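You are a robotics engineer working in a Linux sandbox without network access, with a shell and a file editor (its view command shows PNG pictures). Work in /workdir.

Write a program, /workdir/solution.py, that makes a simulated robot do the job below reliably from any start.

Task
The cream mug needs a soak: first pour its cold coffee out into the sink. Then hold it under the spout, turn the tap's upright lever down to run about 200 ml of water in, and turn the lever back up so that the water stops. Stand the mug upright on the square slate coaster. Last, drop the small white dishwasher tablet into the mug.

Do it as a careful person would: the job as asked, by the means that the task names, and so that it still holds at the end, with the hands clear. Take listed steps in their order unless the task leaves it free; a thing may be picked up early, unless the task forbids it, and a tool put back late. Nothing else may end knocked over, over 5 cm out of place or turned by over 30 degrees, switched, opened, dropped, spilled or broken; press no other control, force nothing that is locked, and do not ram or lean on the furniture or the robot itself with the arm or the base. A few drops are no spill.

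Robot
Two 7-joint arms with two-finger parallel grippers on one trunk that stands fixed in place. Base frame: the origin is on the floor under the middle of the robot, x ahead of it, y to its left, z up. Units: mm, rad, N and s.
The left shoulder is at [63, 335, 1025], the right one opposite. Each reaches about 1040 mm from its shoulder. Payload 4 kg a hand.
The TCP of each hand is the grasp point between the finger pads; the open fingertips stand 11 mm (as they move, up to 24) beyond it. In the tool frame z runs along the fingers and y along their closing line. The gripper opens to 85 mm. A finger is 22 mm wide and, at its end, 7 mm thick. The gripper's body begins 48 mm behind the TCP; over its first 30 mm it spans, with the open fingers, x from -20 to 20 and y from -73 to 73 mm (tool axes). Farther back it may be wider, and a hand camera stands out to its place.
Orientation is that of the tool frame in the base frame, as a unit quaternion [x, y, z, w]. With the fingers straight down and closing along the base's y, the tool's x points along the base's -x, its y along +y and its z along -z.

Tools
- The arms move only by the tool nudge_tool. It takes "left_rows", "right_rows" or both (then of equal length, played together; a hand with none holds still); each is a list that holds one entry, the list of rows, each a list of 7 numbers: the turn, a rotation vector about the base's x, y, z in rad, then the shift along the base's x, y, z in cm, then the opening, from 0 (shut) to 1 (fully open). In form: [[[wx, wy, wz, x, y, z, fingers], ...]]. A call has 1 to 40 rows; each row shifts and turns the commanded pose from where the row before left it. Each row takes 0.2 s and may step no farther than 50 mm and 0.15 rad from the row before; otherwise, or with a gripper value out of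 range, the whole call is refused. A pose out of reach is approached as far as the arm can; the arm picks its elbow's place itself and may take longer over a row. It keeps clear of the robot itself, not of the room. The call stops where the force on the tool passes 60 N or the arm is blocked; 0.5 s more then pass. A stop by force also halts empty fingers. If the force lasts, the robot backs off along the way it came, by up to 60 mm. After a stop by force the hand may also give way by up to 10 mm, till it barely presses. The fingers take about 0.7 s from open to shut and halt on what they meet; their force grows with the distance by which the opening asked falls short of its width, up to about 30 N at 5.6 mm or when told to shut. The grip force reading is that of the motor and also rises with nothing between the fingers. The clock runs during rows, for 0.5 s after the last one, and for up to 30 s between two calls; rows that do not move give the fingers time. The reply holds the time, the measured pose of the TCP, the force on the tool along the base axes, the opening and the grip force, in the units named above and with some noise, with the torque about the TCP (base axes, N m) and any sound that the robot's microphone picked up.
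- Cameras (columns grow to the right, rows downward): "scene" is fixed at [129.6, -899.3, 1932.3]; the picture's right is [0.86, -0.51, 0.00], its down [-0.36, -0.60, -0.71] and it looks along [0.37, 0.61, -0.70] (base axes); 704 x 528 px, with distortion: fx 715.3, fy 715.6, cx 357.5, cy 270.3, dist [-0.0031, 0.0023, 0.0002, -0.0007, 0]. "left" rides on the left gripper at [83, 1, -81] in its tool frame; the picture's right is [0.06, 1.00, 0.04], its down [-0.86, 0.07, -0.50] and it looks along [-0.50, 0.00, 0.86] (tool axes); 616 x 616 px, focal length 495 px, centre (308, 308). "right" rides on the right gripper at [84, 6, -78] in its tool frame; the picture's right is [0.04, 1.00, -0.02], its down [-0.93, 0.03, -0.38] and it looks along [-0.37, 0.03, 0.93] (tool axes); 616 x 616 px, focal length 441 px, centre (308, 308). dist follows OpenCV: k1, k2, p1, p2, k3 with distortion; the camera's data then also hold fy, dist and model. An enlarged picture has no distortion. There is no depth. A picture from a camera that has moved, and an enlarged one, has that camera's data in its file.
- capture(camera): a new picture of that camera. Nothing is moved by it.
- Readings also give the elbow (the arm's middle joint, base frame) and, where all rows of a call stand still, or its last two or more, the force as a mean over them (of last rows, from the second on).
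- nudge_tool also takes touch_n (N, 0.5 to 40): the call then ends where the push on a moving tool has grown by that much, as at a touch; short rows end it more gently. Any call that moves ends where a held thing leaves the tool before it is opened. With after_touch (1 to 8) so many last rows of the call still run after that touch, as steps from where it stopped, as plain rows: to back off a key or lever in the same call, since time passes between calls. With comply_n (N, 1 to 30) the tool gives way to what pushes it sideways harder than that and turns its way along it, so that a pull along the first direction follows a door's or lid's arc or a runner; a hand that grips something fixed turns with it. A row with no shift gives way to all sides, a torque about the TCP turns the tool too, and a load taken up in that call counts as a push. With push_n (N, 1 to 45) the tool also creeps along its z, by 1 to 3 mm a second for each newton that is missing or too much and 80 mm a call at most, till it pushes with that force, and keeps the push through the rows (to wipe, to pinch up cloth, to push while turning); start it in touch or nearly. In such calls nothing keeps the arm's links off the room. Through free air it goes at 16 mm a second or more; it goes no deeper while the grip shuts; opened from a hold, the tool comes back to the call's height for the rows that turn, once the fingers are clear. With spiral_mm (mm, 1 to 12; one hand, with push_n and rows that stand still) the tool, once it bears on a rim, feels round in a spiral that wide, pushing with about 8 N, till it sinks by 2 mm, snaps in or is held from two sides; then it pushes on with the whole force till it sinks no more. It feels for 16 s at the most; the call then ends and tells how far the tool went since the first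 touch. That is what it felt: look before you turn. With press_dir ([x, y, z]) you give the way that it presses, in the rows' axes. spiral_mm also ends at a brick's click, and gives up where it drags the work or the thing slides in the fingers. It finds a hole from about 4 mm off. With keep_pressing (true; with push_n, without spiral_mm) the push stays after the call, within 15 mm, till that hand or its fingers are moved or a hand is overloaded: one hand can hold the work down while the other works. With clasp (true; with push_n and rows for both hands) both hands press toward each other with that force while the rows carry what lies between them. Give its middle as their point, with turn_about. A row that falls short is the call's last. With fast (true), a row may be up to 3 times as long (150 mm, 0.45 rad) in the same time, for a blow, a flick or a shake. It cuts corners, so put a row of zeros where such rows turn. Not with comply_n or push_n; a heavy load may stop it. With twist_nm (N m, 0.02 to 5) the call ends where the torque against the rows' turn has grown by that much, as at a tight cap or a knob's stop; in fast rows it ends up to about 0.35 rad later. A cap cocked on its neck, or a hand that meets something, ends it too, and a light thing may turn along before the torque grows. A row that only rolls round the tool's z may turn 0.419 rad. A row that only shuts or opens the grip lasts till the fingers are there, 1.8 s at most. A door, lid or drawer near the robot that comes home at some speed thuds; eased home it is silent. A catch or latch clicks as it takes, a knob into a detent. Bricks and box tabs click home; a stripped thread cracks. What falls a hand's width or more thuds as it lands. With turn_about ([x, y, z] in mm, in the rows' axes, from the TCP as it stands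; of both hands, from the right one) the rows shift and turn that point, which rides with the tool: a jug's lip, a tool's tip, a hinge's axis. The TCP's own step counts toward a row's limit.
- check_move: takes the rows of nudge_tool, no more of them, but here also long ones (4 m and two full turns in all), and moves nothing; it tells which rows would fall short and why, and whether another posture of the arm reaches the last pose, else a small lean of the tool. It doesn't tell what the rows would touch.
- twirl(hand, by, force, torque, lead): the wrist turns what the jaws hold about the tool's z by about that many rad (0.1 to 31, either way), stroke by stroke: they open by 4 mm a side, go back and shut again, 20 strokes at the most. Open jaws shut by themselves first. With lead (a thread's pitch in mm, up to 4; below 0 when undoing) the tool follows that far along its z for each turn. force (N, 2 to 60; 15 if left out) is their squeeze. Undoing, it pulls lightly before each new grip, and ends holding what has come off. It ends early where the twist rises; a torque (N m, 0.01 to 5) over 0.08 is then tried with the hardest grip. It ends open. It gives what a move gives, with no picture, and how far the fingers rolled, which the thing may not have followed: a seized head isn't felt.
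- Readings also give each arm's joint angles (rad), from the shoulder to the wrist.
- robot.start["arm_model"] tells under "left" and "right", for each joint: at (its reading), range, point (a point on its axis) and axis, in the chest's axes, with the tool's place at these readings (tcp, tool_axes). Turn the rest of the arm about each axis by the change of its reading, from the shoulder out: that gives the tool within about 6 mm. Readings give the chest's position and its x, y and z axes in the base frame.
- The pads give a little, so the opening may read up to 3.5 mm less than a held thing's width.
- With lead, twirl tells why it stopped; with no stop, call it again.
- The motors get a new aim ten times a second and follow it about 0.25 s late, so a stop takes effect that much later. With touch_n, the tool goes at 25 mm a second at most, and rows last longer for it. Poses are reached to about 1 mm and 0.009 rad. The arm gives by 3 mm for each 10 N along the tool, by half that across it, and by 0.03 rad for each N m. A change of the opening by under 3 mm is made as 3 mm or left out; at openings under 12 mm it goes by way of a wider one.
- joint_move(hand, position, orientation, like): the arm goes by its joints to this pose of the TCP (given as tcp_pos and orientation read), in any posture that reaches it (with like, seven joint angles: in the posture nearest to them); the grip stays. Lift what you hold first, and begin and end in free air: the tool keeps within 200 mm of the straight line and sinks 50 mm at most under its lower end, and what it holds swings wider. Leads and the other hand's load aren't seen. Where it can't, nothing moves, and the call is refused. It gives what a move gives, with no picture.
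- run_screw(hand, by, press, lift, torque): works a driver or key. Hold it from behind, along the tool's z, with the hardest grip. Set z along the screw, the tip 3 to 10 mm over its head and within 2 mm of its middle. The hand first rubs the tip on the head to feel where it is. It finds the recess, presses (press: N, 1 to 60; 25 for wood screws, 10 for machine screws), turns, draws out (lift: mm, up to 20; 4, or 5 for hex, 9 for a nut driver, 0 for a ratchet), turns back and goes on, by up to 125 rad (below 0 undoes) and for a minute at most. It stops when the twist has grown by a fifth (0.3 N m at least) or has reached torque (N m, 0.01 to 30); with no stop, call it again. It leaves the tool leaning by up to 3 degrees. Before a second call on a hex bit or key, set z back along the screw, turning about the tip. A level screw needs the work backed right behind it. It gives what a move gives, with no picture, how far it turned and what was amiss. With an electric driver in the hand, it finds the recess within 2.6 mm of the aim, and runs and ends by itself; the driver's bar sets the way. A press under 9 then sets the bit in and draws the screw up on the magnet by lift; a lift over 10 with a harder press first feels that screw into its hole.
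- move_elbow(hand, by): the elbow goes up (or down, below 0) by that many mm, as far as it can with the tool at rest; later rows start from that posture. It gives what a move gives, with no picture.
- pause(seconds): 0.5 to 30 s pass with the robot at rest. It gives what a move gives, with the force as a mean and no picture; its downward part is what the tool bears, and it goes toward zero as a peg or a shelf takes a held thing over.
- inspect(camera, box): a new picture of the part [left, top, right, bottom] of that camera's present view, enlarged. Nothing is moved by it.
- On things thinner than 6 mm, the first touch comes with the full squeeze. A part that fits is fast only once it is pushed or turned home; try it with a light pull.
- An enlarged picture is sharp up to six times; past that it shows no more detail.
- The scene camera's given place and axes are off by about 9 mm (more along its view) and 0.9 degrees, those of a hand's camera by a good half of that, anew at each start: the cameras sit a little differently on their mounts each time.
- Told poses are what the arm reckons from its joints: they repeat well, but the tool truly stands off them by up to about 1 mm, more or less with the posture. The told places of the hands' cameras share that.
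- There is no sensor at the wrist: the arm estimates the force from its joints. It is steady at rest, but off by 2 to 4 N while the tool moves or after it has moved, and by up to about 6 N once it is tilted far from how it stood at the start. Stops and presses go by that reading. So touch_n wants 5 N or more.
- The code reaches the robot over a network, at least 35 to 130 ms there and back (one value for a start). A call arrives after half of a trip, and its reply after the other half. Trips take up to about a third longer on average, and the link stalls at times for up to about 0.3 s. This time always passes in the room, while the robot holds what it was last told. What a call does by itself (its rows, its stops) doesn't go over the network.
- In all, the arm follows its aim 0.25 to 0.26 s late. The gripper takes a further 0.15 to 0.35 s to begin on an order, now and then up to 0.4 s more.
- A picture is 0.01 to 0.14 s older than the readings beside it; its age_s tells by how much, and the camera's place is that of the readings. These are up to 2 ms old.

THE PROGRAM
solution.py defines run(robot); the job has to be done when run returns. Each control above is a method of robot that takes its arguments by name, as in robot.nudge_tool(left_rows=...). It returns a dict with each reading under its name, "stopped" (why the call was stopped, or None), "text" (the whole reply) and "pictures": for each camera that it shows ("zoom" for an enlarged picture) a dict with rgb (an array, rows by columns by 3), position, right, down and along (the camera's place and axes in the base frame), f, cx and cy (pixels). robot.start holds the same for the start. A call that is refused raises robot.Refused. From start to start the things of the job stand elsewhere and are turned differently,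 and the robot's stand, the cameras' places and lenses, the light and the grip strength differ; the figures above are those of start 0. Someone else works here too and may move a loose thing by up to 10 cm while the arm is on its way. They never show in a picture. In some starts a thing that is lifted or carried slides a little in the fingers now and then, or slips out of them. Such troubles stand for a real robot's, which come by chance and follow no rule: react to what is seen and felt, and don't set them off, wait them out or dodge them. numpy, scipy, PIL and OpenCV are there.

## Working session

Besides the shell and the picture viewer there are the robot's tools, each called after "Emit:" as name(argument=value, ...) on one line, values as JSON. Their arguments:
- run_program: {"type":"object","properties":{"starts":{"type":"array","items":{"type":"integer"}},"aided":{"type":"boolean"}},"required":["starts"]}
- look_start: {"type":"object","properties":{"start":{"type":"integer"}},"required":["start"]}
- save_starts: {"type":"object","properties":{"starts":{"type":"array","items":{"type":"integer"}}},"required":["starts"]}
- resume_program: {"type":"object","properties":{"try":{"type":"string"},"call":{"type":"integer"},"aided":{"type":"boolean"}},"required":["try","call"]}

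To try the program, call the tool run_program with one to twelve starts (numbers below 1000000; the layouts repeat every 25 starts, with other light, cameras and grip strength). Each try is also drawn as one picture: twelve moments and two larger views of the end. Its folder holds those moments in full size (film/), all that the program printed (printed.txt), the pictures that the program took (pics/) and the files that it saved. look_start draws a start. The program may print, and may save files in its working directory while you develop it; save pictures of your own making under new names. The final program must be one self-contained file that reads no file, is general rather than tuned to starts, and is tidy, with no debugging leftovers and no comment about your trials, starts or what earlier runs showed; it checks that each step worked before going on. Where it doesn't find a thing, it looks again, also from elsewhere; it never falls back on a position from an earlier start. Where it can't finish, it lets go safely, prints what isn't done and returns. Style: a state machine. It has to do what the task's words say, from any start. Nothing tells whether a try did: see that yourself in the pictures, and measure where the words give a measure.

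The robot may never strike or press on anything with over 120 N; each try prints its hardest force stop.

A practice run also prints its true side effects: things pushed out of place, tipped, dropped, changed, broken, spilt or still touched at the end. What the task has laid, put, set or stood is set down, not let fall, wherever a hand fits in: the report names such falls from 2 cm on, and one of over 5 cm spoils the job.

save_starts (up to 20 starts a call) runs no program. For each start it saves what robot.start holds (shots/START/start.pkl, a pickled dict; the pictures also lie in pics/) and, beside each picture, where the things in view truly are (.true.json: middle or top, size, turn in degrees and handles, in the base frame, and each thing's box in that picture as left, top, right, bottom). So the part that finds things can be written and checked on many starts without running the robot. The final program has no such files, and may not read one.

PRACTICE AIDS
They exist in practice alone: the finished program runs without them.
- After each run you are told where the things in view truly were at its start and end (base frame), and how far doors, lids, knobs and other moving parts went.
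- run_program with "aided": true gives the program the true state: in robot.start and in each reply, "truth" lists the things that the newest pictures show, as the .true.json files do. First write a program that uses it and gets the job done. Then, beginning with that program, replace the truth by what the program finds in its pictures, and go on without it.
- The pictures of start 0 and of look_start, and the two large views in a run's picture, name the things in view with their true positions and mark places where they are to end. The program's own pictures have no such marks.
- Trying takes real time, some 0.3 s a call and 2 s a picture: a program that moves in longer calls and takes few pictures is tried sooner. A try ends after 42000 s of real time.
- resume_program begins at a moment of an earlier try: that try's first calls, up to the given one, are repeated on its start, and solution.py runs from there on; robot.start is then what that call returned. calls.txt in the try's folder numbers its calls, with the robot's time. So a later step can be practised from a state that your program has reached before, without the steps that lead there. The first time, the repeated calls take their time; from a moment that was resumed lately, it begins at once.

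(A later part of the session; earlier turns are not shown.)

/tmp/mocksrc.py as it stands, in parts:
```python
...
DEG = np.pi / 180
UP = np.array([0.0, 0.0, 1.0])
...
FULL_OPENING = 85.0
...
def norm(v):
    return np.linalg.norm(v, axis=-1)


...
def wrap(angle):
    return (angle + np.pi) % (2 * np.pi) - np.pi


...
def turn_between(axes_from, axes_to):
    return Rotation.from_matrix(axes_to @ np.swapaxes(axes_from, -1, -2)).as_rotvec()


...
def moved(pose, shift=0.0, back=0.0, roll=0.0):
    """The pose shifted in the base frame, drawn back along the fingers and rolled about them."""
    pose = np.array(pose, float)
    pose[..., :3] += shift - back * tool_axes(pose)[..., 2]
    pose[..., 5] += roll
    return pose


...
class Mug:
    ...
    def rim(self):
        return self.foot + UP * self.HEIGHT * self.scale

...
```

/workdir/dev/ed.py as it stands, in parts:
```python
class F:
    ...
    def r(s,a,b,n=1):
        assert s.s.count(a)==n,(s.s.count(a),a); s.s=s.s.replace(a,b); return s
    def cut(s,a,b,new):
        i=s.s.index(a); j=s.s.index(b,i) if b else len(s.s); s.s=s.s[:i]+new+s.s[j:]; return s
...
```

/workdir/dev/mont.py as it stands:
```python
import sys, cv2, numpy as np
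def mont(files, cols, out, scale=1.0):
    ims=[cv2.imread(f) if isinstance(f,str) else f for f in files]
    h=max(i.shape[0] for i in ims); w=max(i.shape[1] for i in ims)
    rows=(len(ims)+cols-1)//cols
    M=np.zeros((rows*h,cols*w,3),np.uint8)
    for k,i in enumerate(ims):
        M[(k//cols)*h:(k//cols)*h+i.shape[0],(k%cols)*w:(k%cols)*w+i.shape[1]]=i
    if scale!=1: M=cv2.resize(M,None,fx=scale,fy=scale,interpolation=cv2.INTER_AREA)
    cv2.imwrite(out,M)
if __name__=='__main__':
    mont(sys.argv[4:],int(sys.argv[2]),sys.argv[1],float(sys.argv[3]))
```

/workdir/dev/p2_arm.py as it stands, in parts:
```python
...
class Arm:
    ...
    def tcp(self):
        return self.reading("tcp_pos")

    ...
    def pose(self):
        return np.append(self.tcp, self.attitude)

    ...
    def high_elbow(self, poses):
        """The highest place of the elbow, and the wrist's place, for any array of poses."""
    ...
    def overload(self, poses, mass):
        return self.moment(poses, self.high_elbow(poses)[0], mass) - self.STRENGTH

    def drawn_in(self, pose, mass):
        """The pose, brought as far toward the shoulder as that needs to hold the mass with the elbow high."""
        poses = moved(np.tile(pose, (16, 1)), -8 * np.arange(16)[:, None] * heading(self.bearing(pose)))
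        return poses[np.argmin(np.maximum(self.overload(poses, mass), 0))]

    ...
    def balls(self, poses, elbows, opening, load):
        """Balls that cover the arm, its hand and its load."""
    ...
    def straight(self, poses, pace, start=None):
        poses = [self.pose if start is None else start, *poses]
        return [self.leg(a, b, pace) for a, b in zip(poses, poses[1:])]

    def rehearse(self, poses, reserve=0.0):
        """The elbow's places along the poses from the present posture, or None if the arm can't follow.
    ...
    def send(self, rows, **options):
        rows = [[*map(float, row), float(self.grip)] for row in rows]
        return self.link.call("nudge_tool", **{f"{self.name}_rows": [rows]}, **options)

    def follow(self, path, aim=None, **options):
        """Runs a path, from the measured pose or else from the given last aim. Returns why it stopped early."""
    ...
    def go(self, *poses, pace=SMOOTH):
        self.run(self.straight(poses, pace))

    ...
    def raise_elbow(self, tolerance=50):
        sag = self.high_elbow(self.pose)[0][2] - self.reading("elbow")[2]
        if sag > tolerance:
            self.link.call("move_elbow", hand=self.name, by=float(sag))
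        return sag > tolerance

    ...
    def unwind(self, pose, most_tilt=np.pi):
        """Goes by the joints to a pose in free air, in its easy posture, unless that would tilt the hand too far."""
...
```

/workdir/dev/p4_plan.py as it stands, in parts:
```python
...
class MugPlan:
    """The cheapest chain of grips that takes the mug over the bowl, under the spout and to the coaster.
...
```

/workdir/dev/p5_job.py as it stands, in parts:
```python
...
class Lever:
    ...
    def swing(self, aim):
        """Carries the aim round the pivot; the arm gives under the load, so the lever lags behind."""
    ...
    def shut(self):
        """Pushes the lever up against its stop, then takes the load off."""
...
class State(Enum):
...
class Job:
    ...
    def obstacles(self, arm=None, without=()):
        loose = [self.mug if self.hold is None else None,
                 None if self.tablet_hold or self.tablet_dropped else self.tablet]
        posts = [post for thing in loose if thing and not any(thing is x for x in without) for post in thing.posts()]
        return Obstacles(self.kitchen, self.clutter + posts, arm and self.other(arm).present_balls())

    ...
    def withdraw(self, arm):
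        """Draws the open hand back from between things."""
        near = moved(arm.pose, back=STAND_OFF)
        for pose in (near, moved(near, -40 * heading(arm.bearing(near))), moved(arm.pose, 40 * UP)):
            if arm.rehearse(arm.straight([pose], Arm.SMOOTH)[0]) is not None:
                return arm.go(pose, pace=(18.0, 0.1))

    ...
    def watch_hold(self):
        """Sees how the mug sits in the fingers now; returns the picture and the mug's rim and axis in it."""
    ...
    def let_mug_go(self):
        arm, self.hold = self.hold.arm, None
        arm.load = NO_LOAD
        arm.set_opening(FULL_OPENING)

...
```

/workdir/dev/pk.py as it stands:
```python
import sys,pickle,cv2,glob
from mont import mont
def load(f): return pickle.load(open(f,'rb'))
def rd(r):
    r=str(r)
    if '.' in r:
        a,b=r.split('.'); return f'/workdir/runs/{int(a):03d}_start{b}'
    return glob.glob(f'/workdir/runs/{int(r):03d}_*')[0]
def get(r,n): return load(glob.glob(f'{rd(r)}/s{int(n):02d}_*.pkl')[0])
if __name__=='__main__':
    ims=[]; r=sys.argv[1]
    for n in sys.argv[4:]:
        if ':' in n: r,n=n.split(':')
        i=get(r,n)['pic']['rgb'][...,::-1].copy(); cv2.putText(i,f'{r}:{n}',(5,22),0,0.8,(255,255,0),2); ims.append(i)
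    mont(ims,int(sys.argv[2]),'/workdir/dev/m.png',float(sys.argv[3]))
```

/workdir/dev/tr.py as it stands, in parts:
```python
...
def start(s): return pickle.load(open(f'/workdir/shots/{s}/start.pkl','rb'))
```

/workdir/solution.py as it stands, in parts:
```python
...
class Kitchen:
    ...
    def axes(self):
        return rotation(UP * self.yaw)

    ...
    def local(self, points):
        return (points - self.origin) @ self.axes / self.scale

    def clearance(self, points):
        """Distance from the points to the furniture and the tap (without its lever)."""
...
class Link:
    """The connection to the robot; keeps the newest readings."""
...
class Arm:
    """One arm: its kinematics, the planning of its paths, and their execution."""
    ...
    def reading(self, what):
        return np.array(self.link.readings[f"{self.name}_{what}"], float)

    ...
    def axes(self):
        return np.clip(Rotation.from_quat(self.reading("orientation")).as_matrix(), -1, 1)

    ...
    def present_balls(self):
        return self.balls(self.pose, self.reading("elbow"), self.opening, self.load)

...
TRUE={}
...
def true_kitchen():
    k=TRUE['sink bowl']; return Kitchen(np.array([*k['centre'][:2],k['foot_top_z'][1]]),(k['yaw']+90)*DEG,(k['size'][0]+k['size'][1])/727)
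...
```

```bash
cd /workdir; awk '{print substr($0,1,200)}' runs/013_start9/calls.txt | sed -n 1,3p;  grep -n "" runs/013_start9/calls.txt | awk -F'[ \t]+' '{print substr($0,1,230)}' | grep -E " 2(7[3-9]|8[0-9]|9[0-7])\.[0-9]" ; grep -n -B1 -A14 "149.3 s  FILL" runs/013_start9/printed.txt | cut -c1-150
```

```text
1 8.8 s joint_move
2 16.7 s joint_move
3 20.0 s nudge_tool
149:149 274.4 s nudge_tool
150:150 274.5 s capture
151:151 276.3 s nudge_tool
152:152 281.0 s nudge_tool
153:153 284.0 s joint_move
154:154 285.6 s nudge_tool
155:155 287.2 s nudge_tool
156:156 295.2 s nudge_tool
157:157 295.3 s capture
158:158 297.3 s nudge_tool
159:159 297.4 s capture
33-          the mug holds 140 ml
34: 149.3 s  FILL_STANDING
35-          the hands can't reach spout and lever at once, so the mug stands under the spout
36-            to the lever: left #0/12 at [ 116. -163.  186.] az 40 pitch 0 err 1.5 q [ 0.   1.1 -0.5  0.8  1.9  1.8 -1.9]
37-            lever 0.8 [231.4 -65.5 137.4]
38-            swing t 174.2 aim 11.0 angle 8.1 F [18.  -3.1  1.7] w 12.0
39-            swing t 175.0 aim 10.7 angle 8.2 F [16.5 -1.5  1. ] w 11.5
40-            swing t 179.2 aim -4.5 angle 2.4 F [-23.4   4.7   2. ] w 11.5
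41-            swing t 180.0 aim -6.5 angle 1.3 F [-26.3   4.7   2.7] w 11.5
42-            swing t 180.8 aim -8.5 angle 0.2 F [-30.6   5.    3.2] w 11.5
43-            swing t 181.8 aim 0.2 angle 1.3 F [ 4.5 -2.8  2.1] w 11.5
44-            flow 89 swept 0.705
45-            lever 2.1 [230.9 -63.9 138. ]
46-          the lever is not seen upright
47- 185.3 s  RECOVER
48-            to the lever: left #0/12 at [ 116. -163.  187.] az 40 pitch 0 err 0.4 q [ 0.   1.1 -0.4  0.8  1.9  1.8 -1.9]
```

```bash
cd /workdir; for s in 1 3 4 7 8 12; do echo == $s; grep -E "swing|lever [0-9-]|!!.*60|stopped:" runs/013_start$s/printed.txt | sed 's/^ *//' | cut -c1-110 | head -14; done
```

```text
== 1
lever 0.0 [233.9 -63.9 138. ]
swing t 102.0 aim 11.0 angle 4.2 F [31.7 12.1  1.8] w 12.7
swing t 103.2 aim 22.8 angle 15.9 F [30.9 10.7  3.1] w 11.6
swing t 111.2 aim -9.0 angle -1.0 F [-49.1 -13.2  -0.2] w 11.1
swing t 112.1 aim -1.0 angle -1.0 F [-2.8  1.7 -0.7] w 11.1
lever 0.0 [233.  -64.5 138. ]
the left arm stopped: the hand fell short of its aim
== 3
lever 0.0 [234.6 -63.9 138. ]
swing t 100.0 aim 11.0 angle 5.7 F [27.2  6.7  1.1] w 12.8
swing t 101.2 aim 21.3 angle 15.3 F [26.9  5.4  1.9] w 12.5
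the lever hand stopped: stopped in row 6 (right hand): the force on the tool passed its limit at 72 N (the rea
lever 0.0 [233.  -64.5 138. ]
the lever hand stopped: stopped in row 2 (right hand): the force on the tool passed its limit at 80 N (the rea
lever 0.0 [234.6 -63.9 138. ]
swing t 142.9 aim 11.0 angle 6.0 F [26.9  8.4 -0.8] w 12.8
swing t 144.1 aim 21.0 angle 15.5 F [26.4  7.1 -0.8] w 12.2
the lever hand stopped: stopped in row 6 (right hand): the force on the tool passed its limit at 74 N (the rea
lever 0.0 [233.  -64.5 138. ]
the lever hand stopped: stopped in row 2 (right hand): the force on the tool passed its limit at 73 N (the rea
lever 0.0 [234.6 -63.9 138. ]
swing t 190.0 aim 11.0 angle 6.6 F [25.3  9.3  2.5] w 12.8
== 4
lever 0.0 [233.4 -63.5 137.2]
swing t 192.8 aim 11.0 angle 7.2 F [23.1  5.5  0.3] w 11.6
swing t 193.8 aim 19.8 angle 15.1 F [25.3  4.8  1.9] w 11.2
swing t 201.9 aim -6.7 angle 0.8 F [-41.9 -14.1   0.3] w 11.2
swing t 202.9 aim 0.8 angle 0.8 F [6.7 0.5 0.2] w 11.2
lever 0.8 [232.  -64.5 138. ]
== 7
lever 0.0 [233.6 -63.9 138. ]
swing t 183.4 aim 11.0 angle 5.7 F [17.  -4.   0.1] w 12.9
swing t 184.6 aim 21.3 angle 16.0 F [16.7 -2.4  2.6] w 12.2
swing t 190.0 aim -7.3 angle 2.1 F [-32.5   6.9   2.6] w 11.8
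swing t 190.7 aim -9.3 angle 0.9 F [-35.3   6.    4.7] w 12.2
swing t 191.9 aim 0.9 angle 2.1 F [-3.1 -2.9  2. ] w 12.2
lever 1.3 [230.9 -65.1 138. ]
lever 1.3 [231.6 -64.5 138. ]
swing t 205.0 aim -2.0 angle 1.1 F [-16.8   6.1  -0.6] w 12.2
swing t 205.7 aim -4.0 angle 0.5 F [-20.3   8.   -0.7] w 12.2
swing t 206.5 aim 0.5 angle 0.6 F [-0.8  0.2  0.7] w 12.2
lever 0.5 [232.4 -64.5 138. ]
lever 0.5 [232.9 -64.5 138. ]
swing t 246.4 aim 11.0 angle 4.9 F [19.7 -1.2 -1.1] w 12.9
== 8
lever 0.0 [233.3 -66.5 137.1]
swing t 143.0 aim 11.0 angle 6.8 F [28.2 10.2  0.7] w 12.1
swing t 144.0 aim 20.2 angle 15.4 F [27.5  8.5  2.5] w 11.6
swing t 152.1 aim -6.8 angle -2.3 F [-42.4  -8.7  -0.5] w 11.2
swing t 152.9 aim -2.3 angle -2.4 F [ 4.4  4.9 -0.4] w 11.2
lever 0.1 [232.  -64.4 138. ]
== 12
lever 0.0 [232.1 -65.4 137.8]
swing t 106.6 aim 11.0 angle 7.2 F [14.   4.6 -0.1] w 13.2
swing t 107.6 aim 19.8 angle 15.5 F [13.5  2.3  0.7] w 12.4
swing t 113.3 aim -6.3 angle 0.5 F [-25.4  -5.2   2.6] w 11.6
swing t 114.1 aim -8.3 angle -0.1 F [-30.   -6.6   2.6] w 11.9
swing t 115.9 aim -0.1 angle 0.0 F [-1.2  0.4  0.9] w 11.9
lever 0.0 [233.  -64.5 138. ]
lever 0.0 [232.1 -65.4 137.8]
swing t 137.3 aim 11.0 angle 6.7 F [14.7  3.9 -0.5] w 13.2
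swing t 138.2 aim 12.2 angle 8.3 F [13.3  3.3  0.1] w 11.9
swing t 142.3 aim -5.9 angle 0.9 F [-23.6  -5.6   2.5] w 11.6
swing t 143.2 aim -7.9 angle -0.1 F [-27.6  -6.7   1.8] w 11.6
swing t 144.2 aim -0.1 angle -0.1 F [1.2 0.1 1.2] w 11.9
lever 0.0 [233.  -64.5 138. ]
```

```bash
cd /workdir/dev; ls ../runs/013_start4 | grep pkl | tr '\n' ' '; python3 pk.py 13.9 3 0.6 19 22 31 38 15 17
```

```text
s01_left_survey-look_at.pkl s02_left_survey-calibrate.pkl s03_right_survey-look_at.pkl s04_right_survey-calibrate.pkl s05_right_survey-scan-look_at.pkl s06_right_survey-scan-look_at.pkl s07_scene_survey.pkl s08_right_pick_mug.pkl s09_right_pick_mug.pkl s10_right_pick_mug-watch_hold.pkl s11_right_carry_mug-watch_hold.pkl s12_right_pour-watch_hold.pkl s13_right_carry_mug-watch_hold.pkl s14_right_set_down-stand_mug-watch_hold.pkl s15_right_set_down.pkl s16_left_pick_mug.pkl s17_left_pick_mug.pkl s18_left_pick_mug-watch_hold.pkl s19_left_carry_mug-watch_hold.pkl s20_right_fill-take_lever.pkl s21_right_fill-take_lever.pkl s22_left_fill-watch_hold.pkl s23_left_x.pkl s24_left_x.pkl s25_left_x.pkl s26_left_x.pkl s27_left_x.pkl s28_left_x.pkl s29_left_fill-gauge-watch_hold.pkl s30_right_fill-leave_lever.pkl s31_left_fill-gauge-watch_hold.pkl s32_left_carry_mug-watch_hold.pkl s33_scene_set_down.pkl s34_left_set_down-stand_mug-watch_hold.pkl s35_left_set_down.pkl s36_right_pick_mug.pkl s37_right_pick_mug.pkl s38_right_check_mug-look_at.pkl s39_right_pick_mug.pkl s40_right_pick_mug.pkl s41_right_pick_mug-watch_hold.pkl s42_right_carry_mug-watch_hold.pkl s43_scene_set_down.pkl s44_right_set_down-stand_mug-watch_hold.pkl s45_right_check_mug-look_at.pkl s46_right_pick_tablet.pkl s47_right_pick_tablet.pkl s48_right_drop_tablet.pkl s49_scene_drop_tablet.pkl s50_right_check_mug-look_at.pkl start.pkl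 
```

View /workdir/dev/m.png

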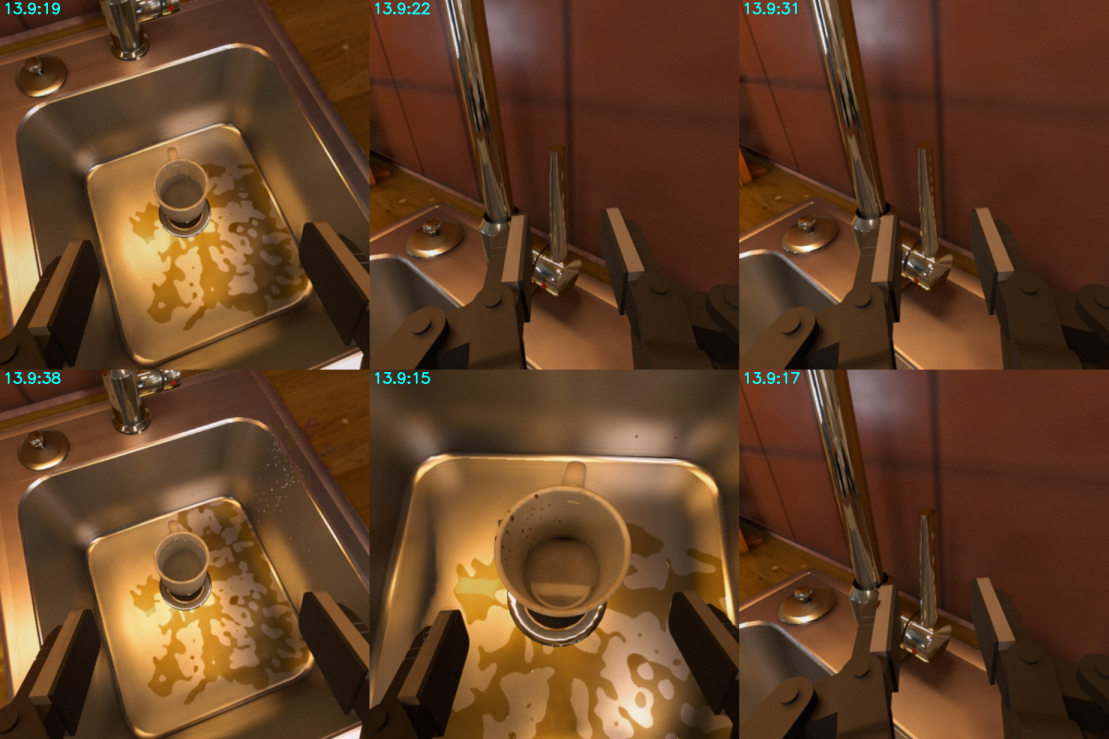

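```bash
cd /workdir/dev; cat mock.py; cat mk2.sh mv.sh; python3 - <<'E'
import sys; sys.path.insert(0,'/workdir')
import numpy as np, pickle
import solution as S
from pk import *
st=load(rd('13.9')+'/start.pkl')
class R: start=st
link=S.Link(R); arms={h:S.Arm(link,h) for h in S.HANDS}
for n in (29,35):
    d=get('13.9',n); S.TRUE.update(d['truth']); k=S.true_kitchen(); link.readings.update(d['state']); a=arms['left']
    z=a.axes[:,2]; a.attitude=np.array([np.arctan2(z[1],z[0]),-np.arcsin(z[2]),0])
    b=a.present_balls()
    print(n,k.local(a.shoulder),k.local(a.reading('elbow')),(k.clearance(b[:,:3])-b[:,3]).round())
E
```

```text
"""Kinematic stand-in for the robot, to test the planner on many layouts."""
import sys,io,contextlib,time as _t,copy
src=''.join(open(f'/workdir/dev/{p}.py').read() for p in ['p1_base','p2_arm','p3_stub','p4_plan','p5_job','p6_stub','p7_debug'])
open('/tmp/mocksrc.py','w').write(src); exec(compile(src,'/tmp/mocksrc.py','exec'))
from tr import truth,start
time.sleep=lambda s:None
class Mock:
    MOCK=1
    class Refused(Exception): pass
    def __init__(s,st,T):
        s.T=T; s.t=0; TRUE.clear(); TRUE.update(T); s.k=true_kitchen()
        T['tap lever']={'name':'tap lever','now':0,'handles':[s.k.point(Kitchen.LEVER_GRIP)]}
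        s.start=dict(st,truth=list(T.values())); L=Link(s); s.A={h:Arm(L,h) for h in HANDS}
        s.q={h:np.array(st[h+'_joint angles']) for h in HANDS}; s.w={h:85. for h in HANDS}; s.held={h:None for h in HANDS}; s.water=0; s.mingap=99; s.short=0; s.picks=0; s.lv=None; s.jm=0; s.br=0; s.M=0
    def rep(s,dt):
        s.t+=dt; s.water+=dt*1.7*s.T['tap lever']['now']; d={'stopped':None,'time_s':round(s.t,1),'truth':list(s.T.values())}
        for h in HANDS:
            t,R,P,_=s.A[h].forward(s.q[h]); F=[0,0,-s.water/102]
            d.update({h+'_tcp_pos':t,h+'_orientation':Rotation.from_matrix(R).as_quat(),h+'_joint angles':s.q[h],h+'_elbow':P[3],h+'_opening':s.w[h],h+'_wrist_force':F,h+'_mean force':F})
        return d
    def pose(s,t,R):
        az=azimuth_of(R[:,2]) if abs(R[2,2])<0.9999 else 0.; p=make_pose(t,az,np.arcsin(np.clip(-R[2,2],-1,1))); x=R[:,0]@tool_axes(p); p[5]=np.arctan2(x[1],x[0]); return p
    def capture(s,camera): return dict(s.rep(0.1),pictures={})
    def pause(s,seconds): return s.rep(seconds+0.5)
    def move_elbow(s,hand,by):
        a=s.A[hand]; t,R,P,A=a.forward(s.q[hand]); p=s.pose(t,R); z0=P[3][2]; s.br+=by<0
        for i in range(60):
            t,R,P,A=a.forward(s.q[hand]); n=np.linalg.svd(np.vstack([np.cross(A,t-P).T,300*A.T]))[2][-1]
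            c=[a.inverse(s.q[hand]+0.05*g*n,p) for g in(1,-1)]; c=max(c,key=lambda c:c[1][2]*by)
            if (c[1][2]-P[3][2])*np.sign(by)<=0.05 or c[2]>1 or abs(P[3][2]-z0)>abs(by): break
            s.q[hand]=c[0]
        return s.rep(2)
    def joint_move(s,hand,position,orientation,like):
        s.jm+=1
        s.q[hand],_,e=s.A[hand].inverse(np.array(like),s.pose(np.array(position),Rotation.from_quat(orientation).as_matrix())); assert e<2; return s.rep(8)
    def nudge_tool(s,left_rows=None,right_rows=None,**k):
        h='left' if left_rows else 'right'; rows=np.array((left_rows or right_rows)[0]); a=s.A[h]
        assert len(rows)<=40 and norm(rows[:,:3]).max()<=0.15 and norm(rows[:,3:6]).max()<=5,(len(rows),norm(rows[:,:3]).max(),norm(rows[:,3:6]).max())
        t,R,_,_=a.forward(s.q[h]); o=HANDS[1-HANDS.index(h)]; to,Ro,Po,_=s.A[o].forward(s.q[o]); ob=Obstacles(s.k,likely_clutter(s.k)[:1],s.A[o].balls(s.pose(to,Ro),Po[3],s.w[o],a.load))
        for r in rows:
            t=t+10*r[3:6]; R=rotation(r[:3])@R; p=s.pose(t,R); s.q[h],el,e=a.inverse(s.q[h],p); s.short=max(s.short,e)
            s.M=max(s.M,a.moment(p,el,a.load.mass)); g=ob.gap(a.balls(p,el,s.w[h],a.load))
            if g<min(s.mingap,0): print('            GAP',g)
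            s.mingap=min(s.mingap,g); H=s.held[h]
            if r[6]*85>s.w[h]: s.held[h]=None; s.w[h]=r[6]*85
            elif H=='lever':
                d=(t-s.lv)@s.k.axes; s.T['tap lever']['now']=max(0,np.arctan2(-d[0],d[2]+85)/DEG)
            elif H:
                m=s.T[H[0]]; c=t+R@H[1]; m['centre']=c; m['yaw']=azimuth_of(R@H[2])/DEG; m['foot_top_z']=[round(c[2]-m['size'][2]/2),round(c[2]+m['size'][2]/2)]
                l=s.k.local(c); floor=s.k.top-(170*s.k.scale if abs(l[0])<185 and abs(l[1])<168 else 0)
                if 'touch_n' in k and m['foot_top_z'][0]<=floor: return dict(s.rep(0.5),stopped='touch')
            elif r[6]*85<s.w[h]:
                s.w[h]=r[6]*85
                for n,rad in(('dishwasher tablet',30),('mug',45)):
                    m=s.T[n]
                    if r[6]==0 and norm(np.array(m['centre'])-t)<rad:
                        s.held[h]=(n,(m['centre']-t)@R,heading(m['yaw']*DEG)@R); s.picks+=1
                        s.w[h]=m['size'][1] if n=='mug' or abs(s.held[h][2][1])<0.5 else m['size'][0]
                if r[6]==0 and norm(t-s.k.point(Kitchen.LEVER_GRIP))<20: s.held[h]='lever'; s.w[h]=11.; s.lv=t
            s.rep(0.2)
        return s.rep(0.5)
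def layout(n):
    st=start(n%25); T=copy.deepcopy(truth(n%25))
    if n<25: return st,T
    rng=np.random.default_rng(n); TRUE.update(T); k=true_kitchen()
    rob=k.local(np.zeros(3))*k.scale+rng.uniform(-1,1,3)*[12,40,0]; yaw=k.yaw+rng.uniform(-4,4)*DEG
    o=-rotation(UP*yaw)@rob; T['sink bowl']['centre']=[o[0],o[1],0]; T['sink bowl']['yaw']=yaw/DEG-90; k=true_kitchen(); P=[]
    for name,lo,hi,far in(('mug',(-270,-600),(30,-260),950),('slate coaster',(-150,-520),(235,-280),980),('dishwasher tablet',(-295,-700),(95,-250),900)):
        while 1:
            p=k.point([*rng.uniform(lo,hi),0])
            if all(norm(p-q)>115 for q in P) and all(norm(p[:2]-t[:2])>r+40 for t,r in likely_clutter(k)) and min(norm(p[:2]-[60,y]) for y in(330,-330))<far: break
        P.append(p); T[name]['centre'][:2]=p[:2]; T[name]['yaw']=rng.uniform(-180,180)
    return st,T
if __name__=='__main__':
    ns=eval(sys.argv[1])
    import signal
    def _alarm(*a): signal.alarm(1); raise TimeoutError()
    signal.signal(signal.SIGALRM,_alarm)
    for n in ns:
        st,T=layout(n); m=Mock(st,T); buf=io.StringIO(); t0=_t.time(); signal.alarm(50)
        if len(ns)==1: print({n:m.k.local(np.array(T[n]['centre'])).round() for n in ('mug','slate coaster','dishwasher tablet')},T['mug']['yaw']-m.k.yaw/DEG, m.k.local(np.zeros(3)),m.k.yaw/DEG)
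        try:
            with contextlib.redirect_stdout(buf): run(m)
        except Exception as e:
            if len(ns)==1: raise
            print(n,'EXC',repr(e)[:100]); continue
        finally:
            signal.alarm(0)
            if len(ns)==1: print(buf.getvalue())
        o=buf.getvalue().split('\n'); why=[o[i-1].strip() for i,l in enumerate(o) if 'RECOVER' in l]
        lv=[l.split('lever: ')[1].split(' #')[0]+l.split(']')[1].split('err')[0] for l in o if 'to the lever:' in l][:1]
        print(n,f'yaw {m.k.yaw/DEG:.0f} t {m.t:.0f} cpu {_t.time()-t0:.0f} picks {m.picks} jm {m.jm} br {m.br} M {m.M:.0f} gap {m.mingap:.0f} short {m.short:.0f} water {m.water:.0f}',*lv,'STAND' if any('FILL_ST' in l for l in o) else '',o[-2][:60],why[:2],flush=True)
#!/bin/bash
cd /workdir/dev; export OMP_NUM_THREADS=1
timeout 570 python3 mock.py "list($1)[0::2]" > /tmp/m1.txt 2>&1 & timeout 570 python3 mock.py "list($1)[1::2]" > /tmp/m2.txt 2>&1; wait
cat /tmp/m1.txt /tmp/m2.txt | sort -n | cut -c1-230
#!/bin/bash
cd /workdir/dev; OMP_NUM_THREADS=1 python3 mock.py "[$1]" 2>/dev/null | grep -v "held:\|swing\|  flow\|  lever 0\|viewpoint: " | cut -c1-170 | head -${2:-40}
29 [-516.6  158.3   98.8] [-238.6  -88.9  277.7] [171. 176. 175. 175. 168. 231. 147. 143. 144. 163. 167. 212. 167. 152. 151. 151. 151. 145. 134. 134. 193. 213. 231. 133. 161. 184. 200. 213. 217. 191. 157. 139. 144.]
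35 [-516.6  158.3   98.8] [-389.  -215.9  217.9] [170. 177. 176. 176. 169. 232. 146. 142. 143. 162. 166. 211. 168. 153. 152. 152. 152. 146. 135. 135. 192. 212. 231. 134. 150. 160. 164. 165. 168. 165. 157. 156. 160.]
```

```bash
cd /workdir/dev; cat ed.py tr.py; python3 - <<'E'
from ed import F
with F('p5_job') as f:
    f.cut('''    def shut(self):''','''# ------------------------------------------------------------------------------------- the job''','''    def shut(self):
        """Pushes the lever up against its stop. A part of the push stays, so that nothing draws it back."""
        firm = np.clip(self.drag + 14, 36, 46)
        self.swing(-self.lag / 2)
        for _ in range(12):
            if self.force > firm or self.angle < -3.5 * DEG:
                break
            self.swing(self.aim - np.clip((firm + 4 - self.force) / 10, 0.8, 2) * DEG)
        self.swing(self.aim + 0.6 * (self.angle - self.aim))


''')
E
grep -n "the job$" p5_job.py; sed -n 66,90p p5_job.py
```

```text
class F:
    def __init__(s,p): s.p=f'/workdir/dev/{p}.py'; s.s=open(s.p).read()
    def r(s,a,b,n=1):
        assert s.s.count(a)==n,(s.s.count(a),a); s.s=s.s.replace(a,b); return s
    def cut(s,a,b,new):
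        i=s.s.index(a); j=s.s.index(b,i) if b else len(s.s); s.s=s.s[:i]+new+s.s[j:]; return s
    def __enter__(s): return s
    def __exit__(s,t,*a):
        if t is None: open(s.p,'w').write(s.s)
import json,pickle
def truth(s):
    T={}
    for c in ['scene','left','right']:
        for t in json.load(open(f'/workdir/shots/{s}/pics/000_{c}.true.json'))['things']: T[t['name']]=t
    return T
def start(s): return pickle.load(open(f'/workdir/shots/{s}/start.pkl','rb'))
84:# ------------------------------------------------------------------------------------- the job
        return self.angle * (0.1 + self.DELAY_S + (self.aim - self.angle + self.lag + self.angle / 2) / speed)

    def open(self, angle):
        if not self.log:
            self.swing(11 * DEG)
        self.swing(angle + self.lag)

    def shut(self):
        """Pushes the lever up against its stop. A part of the push stays, so that nothing draws it back."""
        firm = np.clip(self.drag + 14, 36, 46)
        self.swing(-self.lag / 2)
        for _ in range(12):
            if self.force > firm or self.angle < -3.5 * DEG:
                break
            self.swing(self.aim - np.clip((firm + 4 - self.force) / 10, 0.8, 2) * DEG)
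        self.swing(self.aim + 0.6 * (self.angle - self.aim))


# ------------------------------------------------------------------------------------- the job

@dataclass
class Hold:
    """The mug in a hand: the plan's grip, and where the mug was last seen in the tool frame."""
    arm: Arm
    grip: int
```

```bash
cd /workdir/dev; ls ../shots; python3 - <<'E'
from mont import mont
from tr import start
import cv2
ims=[]
for n in (1,3,5,7,9,12,13,16,20):
    i=start(n)['pictures']['scene']['rgb'][...,::-1].copy(); cv2.putText(i,str(n),(5,25),0,0.9,(255,255,0),2); ims.append(i)
mont(ims,3,'m.png',0.75)
print({k:v for k,v in start(1)['pictures']['scene'].items() if k!='rgb'})
print({k:v for k,v in start(1)['pictures']['left'].items() if k!='rgb'})
E
```

```text
0
1
10
11
12
13
14
15
16
17
18
19
2
20
21
22
23
24
25
26
3
30
4
5
6
7
8
9
{'position': array([ 446.6, -722.3, 1783.2]), 'right': array([ 0.9   , -0.4358,  0.    ]), 'down': array([-0.3504, -0.7236, -0.5946]), 'along': array([ 0.2591,  0.5352, -0.804 ]), 'f': 512.4, 'cx': 359.3, 'cy': 251.8, 'fy': 512.2, 'dist': array([ 0.0133, -0.0139,  0.0015, -0.0017,  0.    ]), 'model': 'radial', 'age_s': 0.04}
{'position': array([ 291.2,   41.1, 1320. ]), 'right': array([0.0034, 0.9995, 0.0306]), 'down': array([ 0.928 , -0.0146,  0.3725]), 'along': array([ 0.3728,  0.0271, -0.9275]), 'f': 451.5, 'cx': 308.0, 'cy': 308.0, 'age_s': 0.031}
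```

View /workdir/dev/m.png

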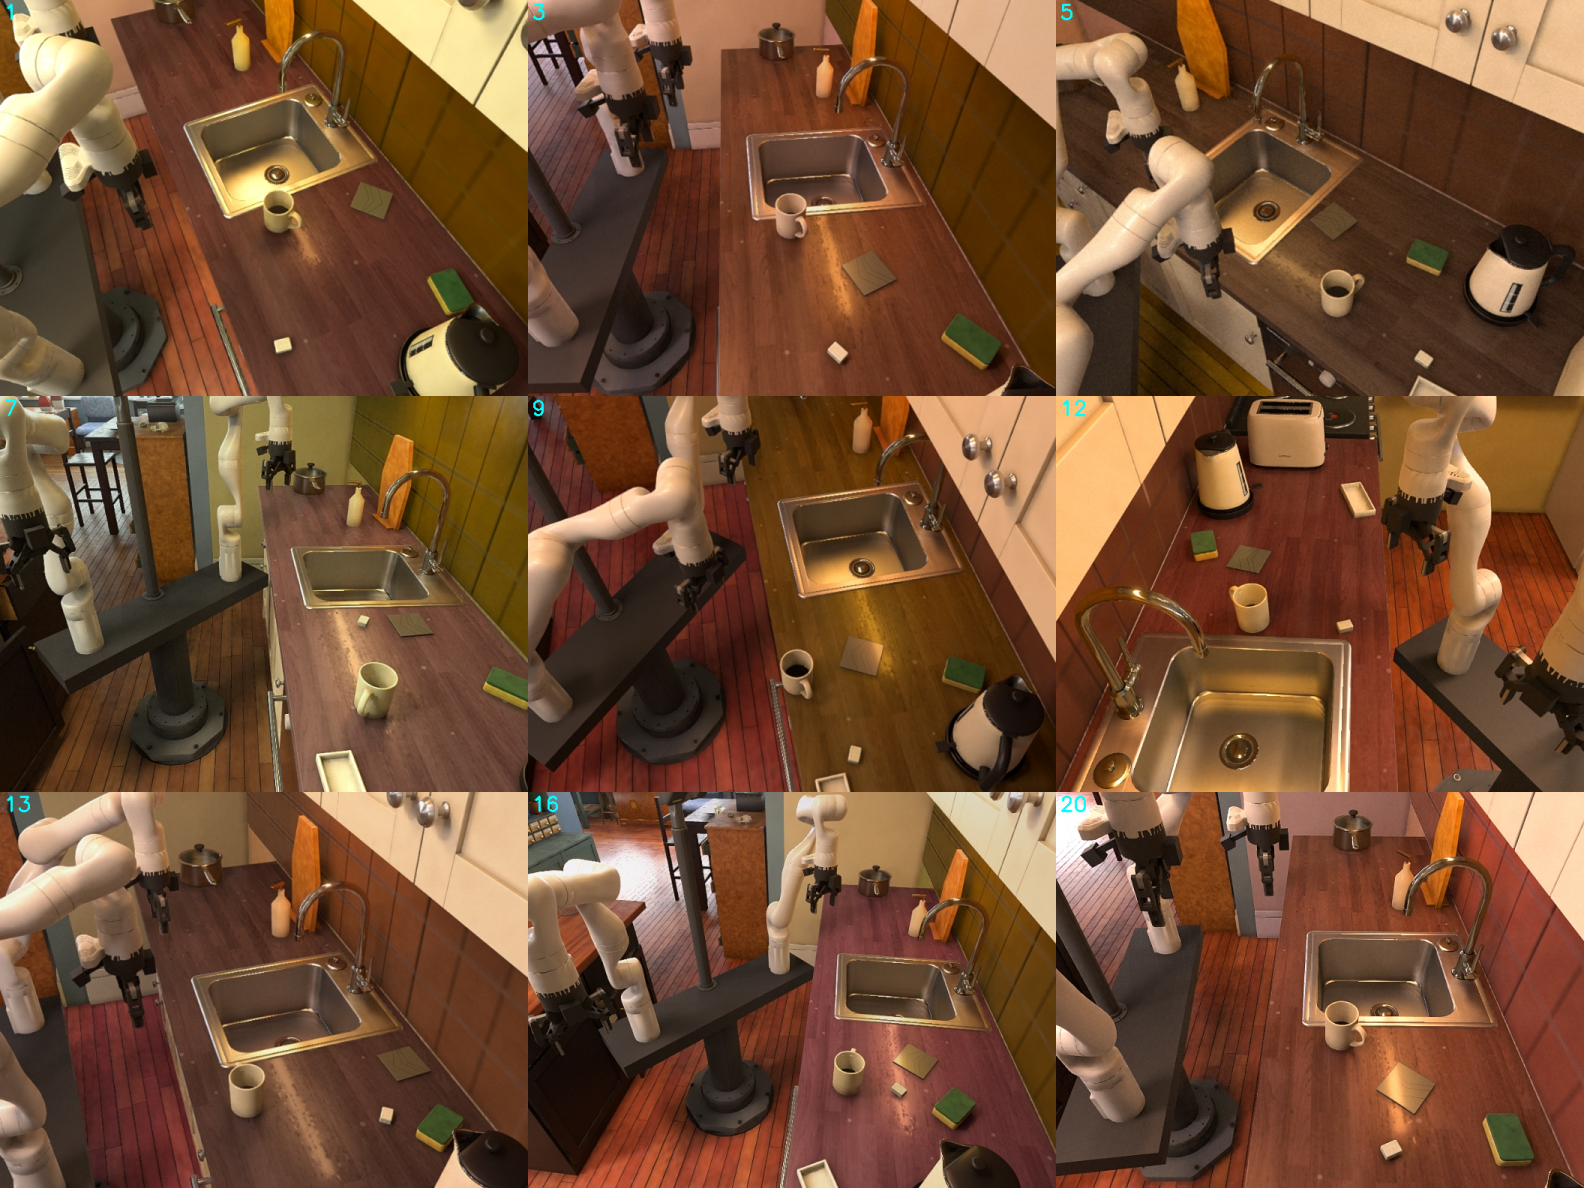

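```bash
cd /workdir/dev; python3 - <<'E'
from ed import F
with F('p2_arm') as f:
    f.r('''    def rehearse(self, poses, reserve=0.0):
        """The elbow's places along the poses from the present posture, or None if the arm can't follow.
''','''    def rehearse(self, poses, reserve=0.0):
        """The elbow's place and the largest joint step for each of the poses, or None if the arm can't follow.
''')
    f.r('''        angles, elbows = self.reading("joint angles"), []''','''        angles, course = self.reading("joint angles"), []''')
    f.r('''            if error > 2.5 or np.abs(after - angles).max() > 0.7 or np.any(np.abs(after) > most):
                return None
            angles = after
            elbows.append(elbow)
        return np.array(elbows)
''','''            step, angles = np.abs(after - angles).max(), after
            if error > 2.5 or step > 0.7 or np.any(np.abs(angles) > most):
                return None
            course.append([*elbow, step])
        return np.array(course)
''')
    f.r('''    def is_clear(self, poses, obstacles, elbows=None, open_end=False):
        """For any array of paths: whether they keep off all things, as far as their ends allow."""
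        opening = max(self.opening, self.grip * FULL_OPENING)
        high, wrist = self.high_elbow(poses)
        gap = obstacles.gap(self.balls(poses, high if elbows is None else elbows, opening, self.load))
''','''    def gaps(self, poses, obstacles, elbows):
        return obstacles.gap(self.balls(poses, elbows, max(self.opening, self.grip * FULL_OPENING), self.load))

    def is_clear(self, poses, obstacles, elbows=None, open_end=False):
        """For any array of paths: whether they keep off all things, as far as their ends allow."""
        high, wrist = self.high_elbow(poses)
        gap = self.gaps(poses, obstacles, high if elbows is None else elbows)
''')
    f.r("np.minimum(22, gap[..., :1] + way / 10)","np.minimum(28, gap[..., :1] + way / 10)")
    f.cut('''            elbows = self.rehearse(np.vstack([poses, onward]), reserve)''','''    # Execution''','''            course = self.rehearse(np.vstack([poses, onward]), reserve)
            if course is None or not self.is_clear(poses, obstacles, course[:len(poses), :3]):
                continue
            limbs = self.balls(onward, course[len(poses):, :3], FULL_OPENING, self.load)[:, -10:]
            if obstacles.gap(limbs).min() > 3:
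                return self.slowed(path, poses, course[:len(poses)], obstacles)
        return None

    def slowed(self, path, poses, course, obstacles):
        """The path with more rows where it passes near things or a joint turns fast: the arm strays less then."""
        steps = np.diff(poses, axis=0)
        steps[:, 3] = wrap(steps[:, 3])
        room = ndimage.minimum_filter1d(self.gaps(poses, obstacles, course[:, :3]), 3)[1:]
        spin = ndimage.maximum_filter1d(course[:, 3], 3)[1:]
        parts = np.ceil(np.maximum(norm(steps[:, :3]) / np.maximum(0.4 * room, 15), spin / 0.16)).clip(1).astype(int)
        rows = [pose + np.outer(np.arange(1, n + 1) / n, step) for pose, step, n in zip(poses, steps, parts)]
        ends = np.cumsum([len(leg) for leg in path])
        return [np.vstack(rows[end - len(leg):end]) for leg, end in zip(path, ends)]

''')
    f.r('''            for part in np.array_split(leg, -(-len(leg) // 38)):
                if calls and len(calls[-1]) + len(part) <= 38:''','''            for part in np.array_split(leg, -(-len(leg) // 36)):
                if calls and len(calls[-1]) + len(part) <= 36:''')
    f.r('''            stopped = self.send(np.hstack([turn_between(axes[:-1], axes[1:]), shifts / 10]), **options)["stopped"]
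''','''            rows = np.hstack([turn_between(axes[:-1], axes[1:]), shifts / 10])
            parts = int(max(norm(rows[0, :3]) / 0.145, norm(rows[0, 3:]) / 4.8)) + 1
            stopped = self.send([rows[0] / parts] * parts + list(rows[1:]), **options)["stopped"]
''')
with F('p5_job') as f:
    f.r('''                    arm.raise_elbow(4)
                    return arm.unwind(pose, most_tilt=16 * DEG)
''','''                    arm.raise_elbow(4)
                    with suppress(Setback):
                        arm.unwind(pose, most_tilt=16 * DEG)
                    return
''')
    f.r('''        arm.go(lifted, arm.drawn_in(lifted, arm.load.mass), pace=Arm.SLOW)
        return State.CARRY_MUG
''','''        seated = self.hold.rim
        arm.go(moved(pose, 14 * UP), pace=(5.0, 0.05))
        self.watch_hold()
        if norm(self.hold.rim - seated) < 6:
            arm.go(lifted, pace=Arm.SLOW)
            self.watch_hold()
        if norm(self.hold.rim - seated) > 6:
            print("          the mug slid in the fingers")
            self.lower_mug(self.mug.foot[2], self.mug.handle, 10)
            return State.PICK_MUG
        if arm.overload(lifted, arm.load.mass) > 0:
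            arm.go(arm.drawn_in(lifted, arm.load.mass), pace=Arm.SLOW)
        return State.CARRY_MUG
''')
    f.cut('''        doubt = 14 if spot == MugPlan.BOWL else 5''','''    def let_mug_go''','''        self.lower_mug(self.plan.spots[spot][2], pose[3] + MugPlan.TURNS[hold.turn], 14 if spot == MugPlan.BOWL else 6)
        return spot

    def lower_mug(self, level, handle, doubt):
        """Lowers the mug until it touches, at about this level, and lets it go."""
        hold, arm = self.hold, self.hold.arm
        height = self.mug.rim[2] - self.mug.foot[2]
        down = moved(arm.pose, (level + height - (arm.tcp + arm.axes @ hold.rim)[2]) * UP)
        if arm.tcp[2] > down[2] + doubt + 5:
            arm.go(moved(down, (doubt + 3) * UP), pace=Arm.SLOW)
        arm.follow(arm.straight([moved(down, -doubt * UP)], (1.6, 0.03)), touch_n=7)
        self.mug = replace(self.mug, foot=np.append((arm.tcp + arm.axes @ hold.rim)[:2], level), handle=handle)
        self.let_mug_go()
        self.withdraw(arm)

''')
with F('p1_base') as f:
    f.r('import time\n','import time\nfrom contextlib import suppress\n')
E
./mk2.sh "range(25)"
```

```text
0 yaw 1 t 237 cpu 13 picks 3 jm 4 br 0 M 3161 gap 27 short 4 water 200 right az 40 pitch 0   The job is done. []
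1 yaw -1 t 248 cpu 14 picks 3 jm 5 br 1 M 3228 gap 27 short 0 water 198 right az 40 pitch 0   The job is done. []
2 yaw -2 t 252 cpu 15 picks 3 jm 5 br 0 M 3148 gap 28 short 0 water 208 right az 43 pitch 0   The job is done. []
3 yaw 6 t 251 cpu 14 picks 3 jm 5 br 0 M 3293 gap 15 short 1 water 204 right az 31 pitch 0   The job is done. []
4 yaw 2 t 311 cpu 21 picks 4 jm 7 br 0 M 3246 gap 27 short 0 water 200 right az 37 pitch 0   The job is done. []
5 yaw 40 t 255 cpu 15 picks 3 jm 4 br 0 M 3196 gap 19 short 1 water 168 left az 40 pitch 0  STAND The job is done. []
6 yaw 43 t 229 cpu 11 picks 3 jm 3 br 0 M 2886 gap 28 short 0 water 168 left az 40 pitch 0  STAND The job is done. []
7 yaw 47 t 372 cpu 42 picks 4 jm 7 br 1 M 2836 gap 16 short 1 water 170 left az 28 pitch 0  STAND The job is done. ['found no clear way to stand the mug down']
8 yaw 7 t 277 cpu 18 picks 4 jm 5 br 0 M 3257 gap 27 short 0 water 201 right az 31 pitch 0   The job is done. []
9 yaw 43 t 238 cpu 11 picks 3 jm 4 br 0 M 2900 gap 24 short 0 water 169 left az 40 pitch 0  STAND The job is done. []
10 yaw -2 t 290 cpu 22 picks 4 jm 5 br 0 M 3027 gap 27 short 2 water 209 right az 43 pitch 0   The job is done. []
11 EXC TimeoutError()
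12 yaw -38 t 221 cpu 9 picks 3 jm 3 br 0 M 2341 gap 19 short 0 water 169 right az 43 pitch 0  STAND The job is done. []
13 yaw -5 t 299 cpu 21 picks 4 jm 6 br 1 M 3077 gap 21 short 0 water 204 right az 43 pitch 0   The job is done. []
14 yaw 1 t 263 cpu 20 picks 3 jm 5 br 0 M 3191 gap 26 short 0 water 205 right az 40 pitch 0   The job is done. []
15 yaw 6 t 243 cpu 8 picks 3 jm 3 br 0 M 3257 gap 27 short 0 water 204 right az 31 pitch 0   The job is done. []
16 yaw 41 t 262 cpu 15 picks 3 jm 3 br 0 M 2993 gap 15 short 21 water 165 left az 34 pitch 0  STAND The job is done. []
17 yaw 1 t 268 cpu 12 picks 3 jm 5 br 0 M 3233 gap 23 short 0 water 199 right az 37 pitch 0   The job is done. []
18 yaw 5 t 251 cpu 8 picks 3 jm 5 br 1 M 3222 gap 27 short 0 water 209 right az 34 pitch 0   The job is done. []
19 yaw 3 t 301 cpu 19 picks 4 jm 5 br 0 M 3129 gap 17 short 0 water 199 right az 43 pitch 0   The job is done. []
20 yaw -7 t 251 cpu 16 picks 3 jm 6 br 0 M 3047 gap 21 short 0 water 201 right az 43 pitch 0   The job is done. []
21 yaw 5 t 281 cpu 19 picks 4 jm 5 br 0 M 3211 gap 18 short 4 water 199 right az 40 pitch 0   The job is done. []
22 yaw 1 t 286 cpu 19 picks 4 jm 4 br 0 M 3023 gap 26 short 0 water 198 right az 43 pitch 0   The job is done. []
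23 yaw 52 t 280 cpu 23 picks 4 jm 4 br 0 M 2661 gap -0 short 0 water 162 left az 43 pitch 5  STAND The job is done. ['found no clear way to stand the mug down']
24 yaw 43 t 251 cpu 11 picks 3 jm 3 br 0 M 3123 gap 24 short 208 water 169 left az 34 pitch 0  STAND The job is done. []
```

```bash
cd /workdir/dev; python3 pk.py 13.1 4 0.64 1 2 3 5 13.7:1 3 5 6 13.5:1 3 5 6
```

```text
(no output)
```

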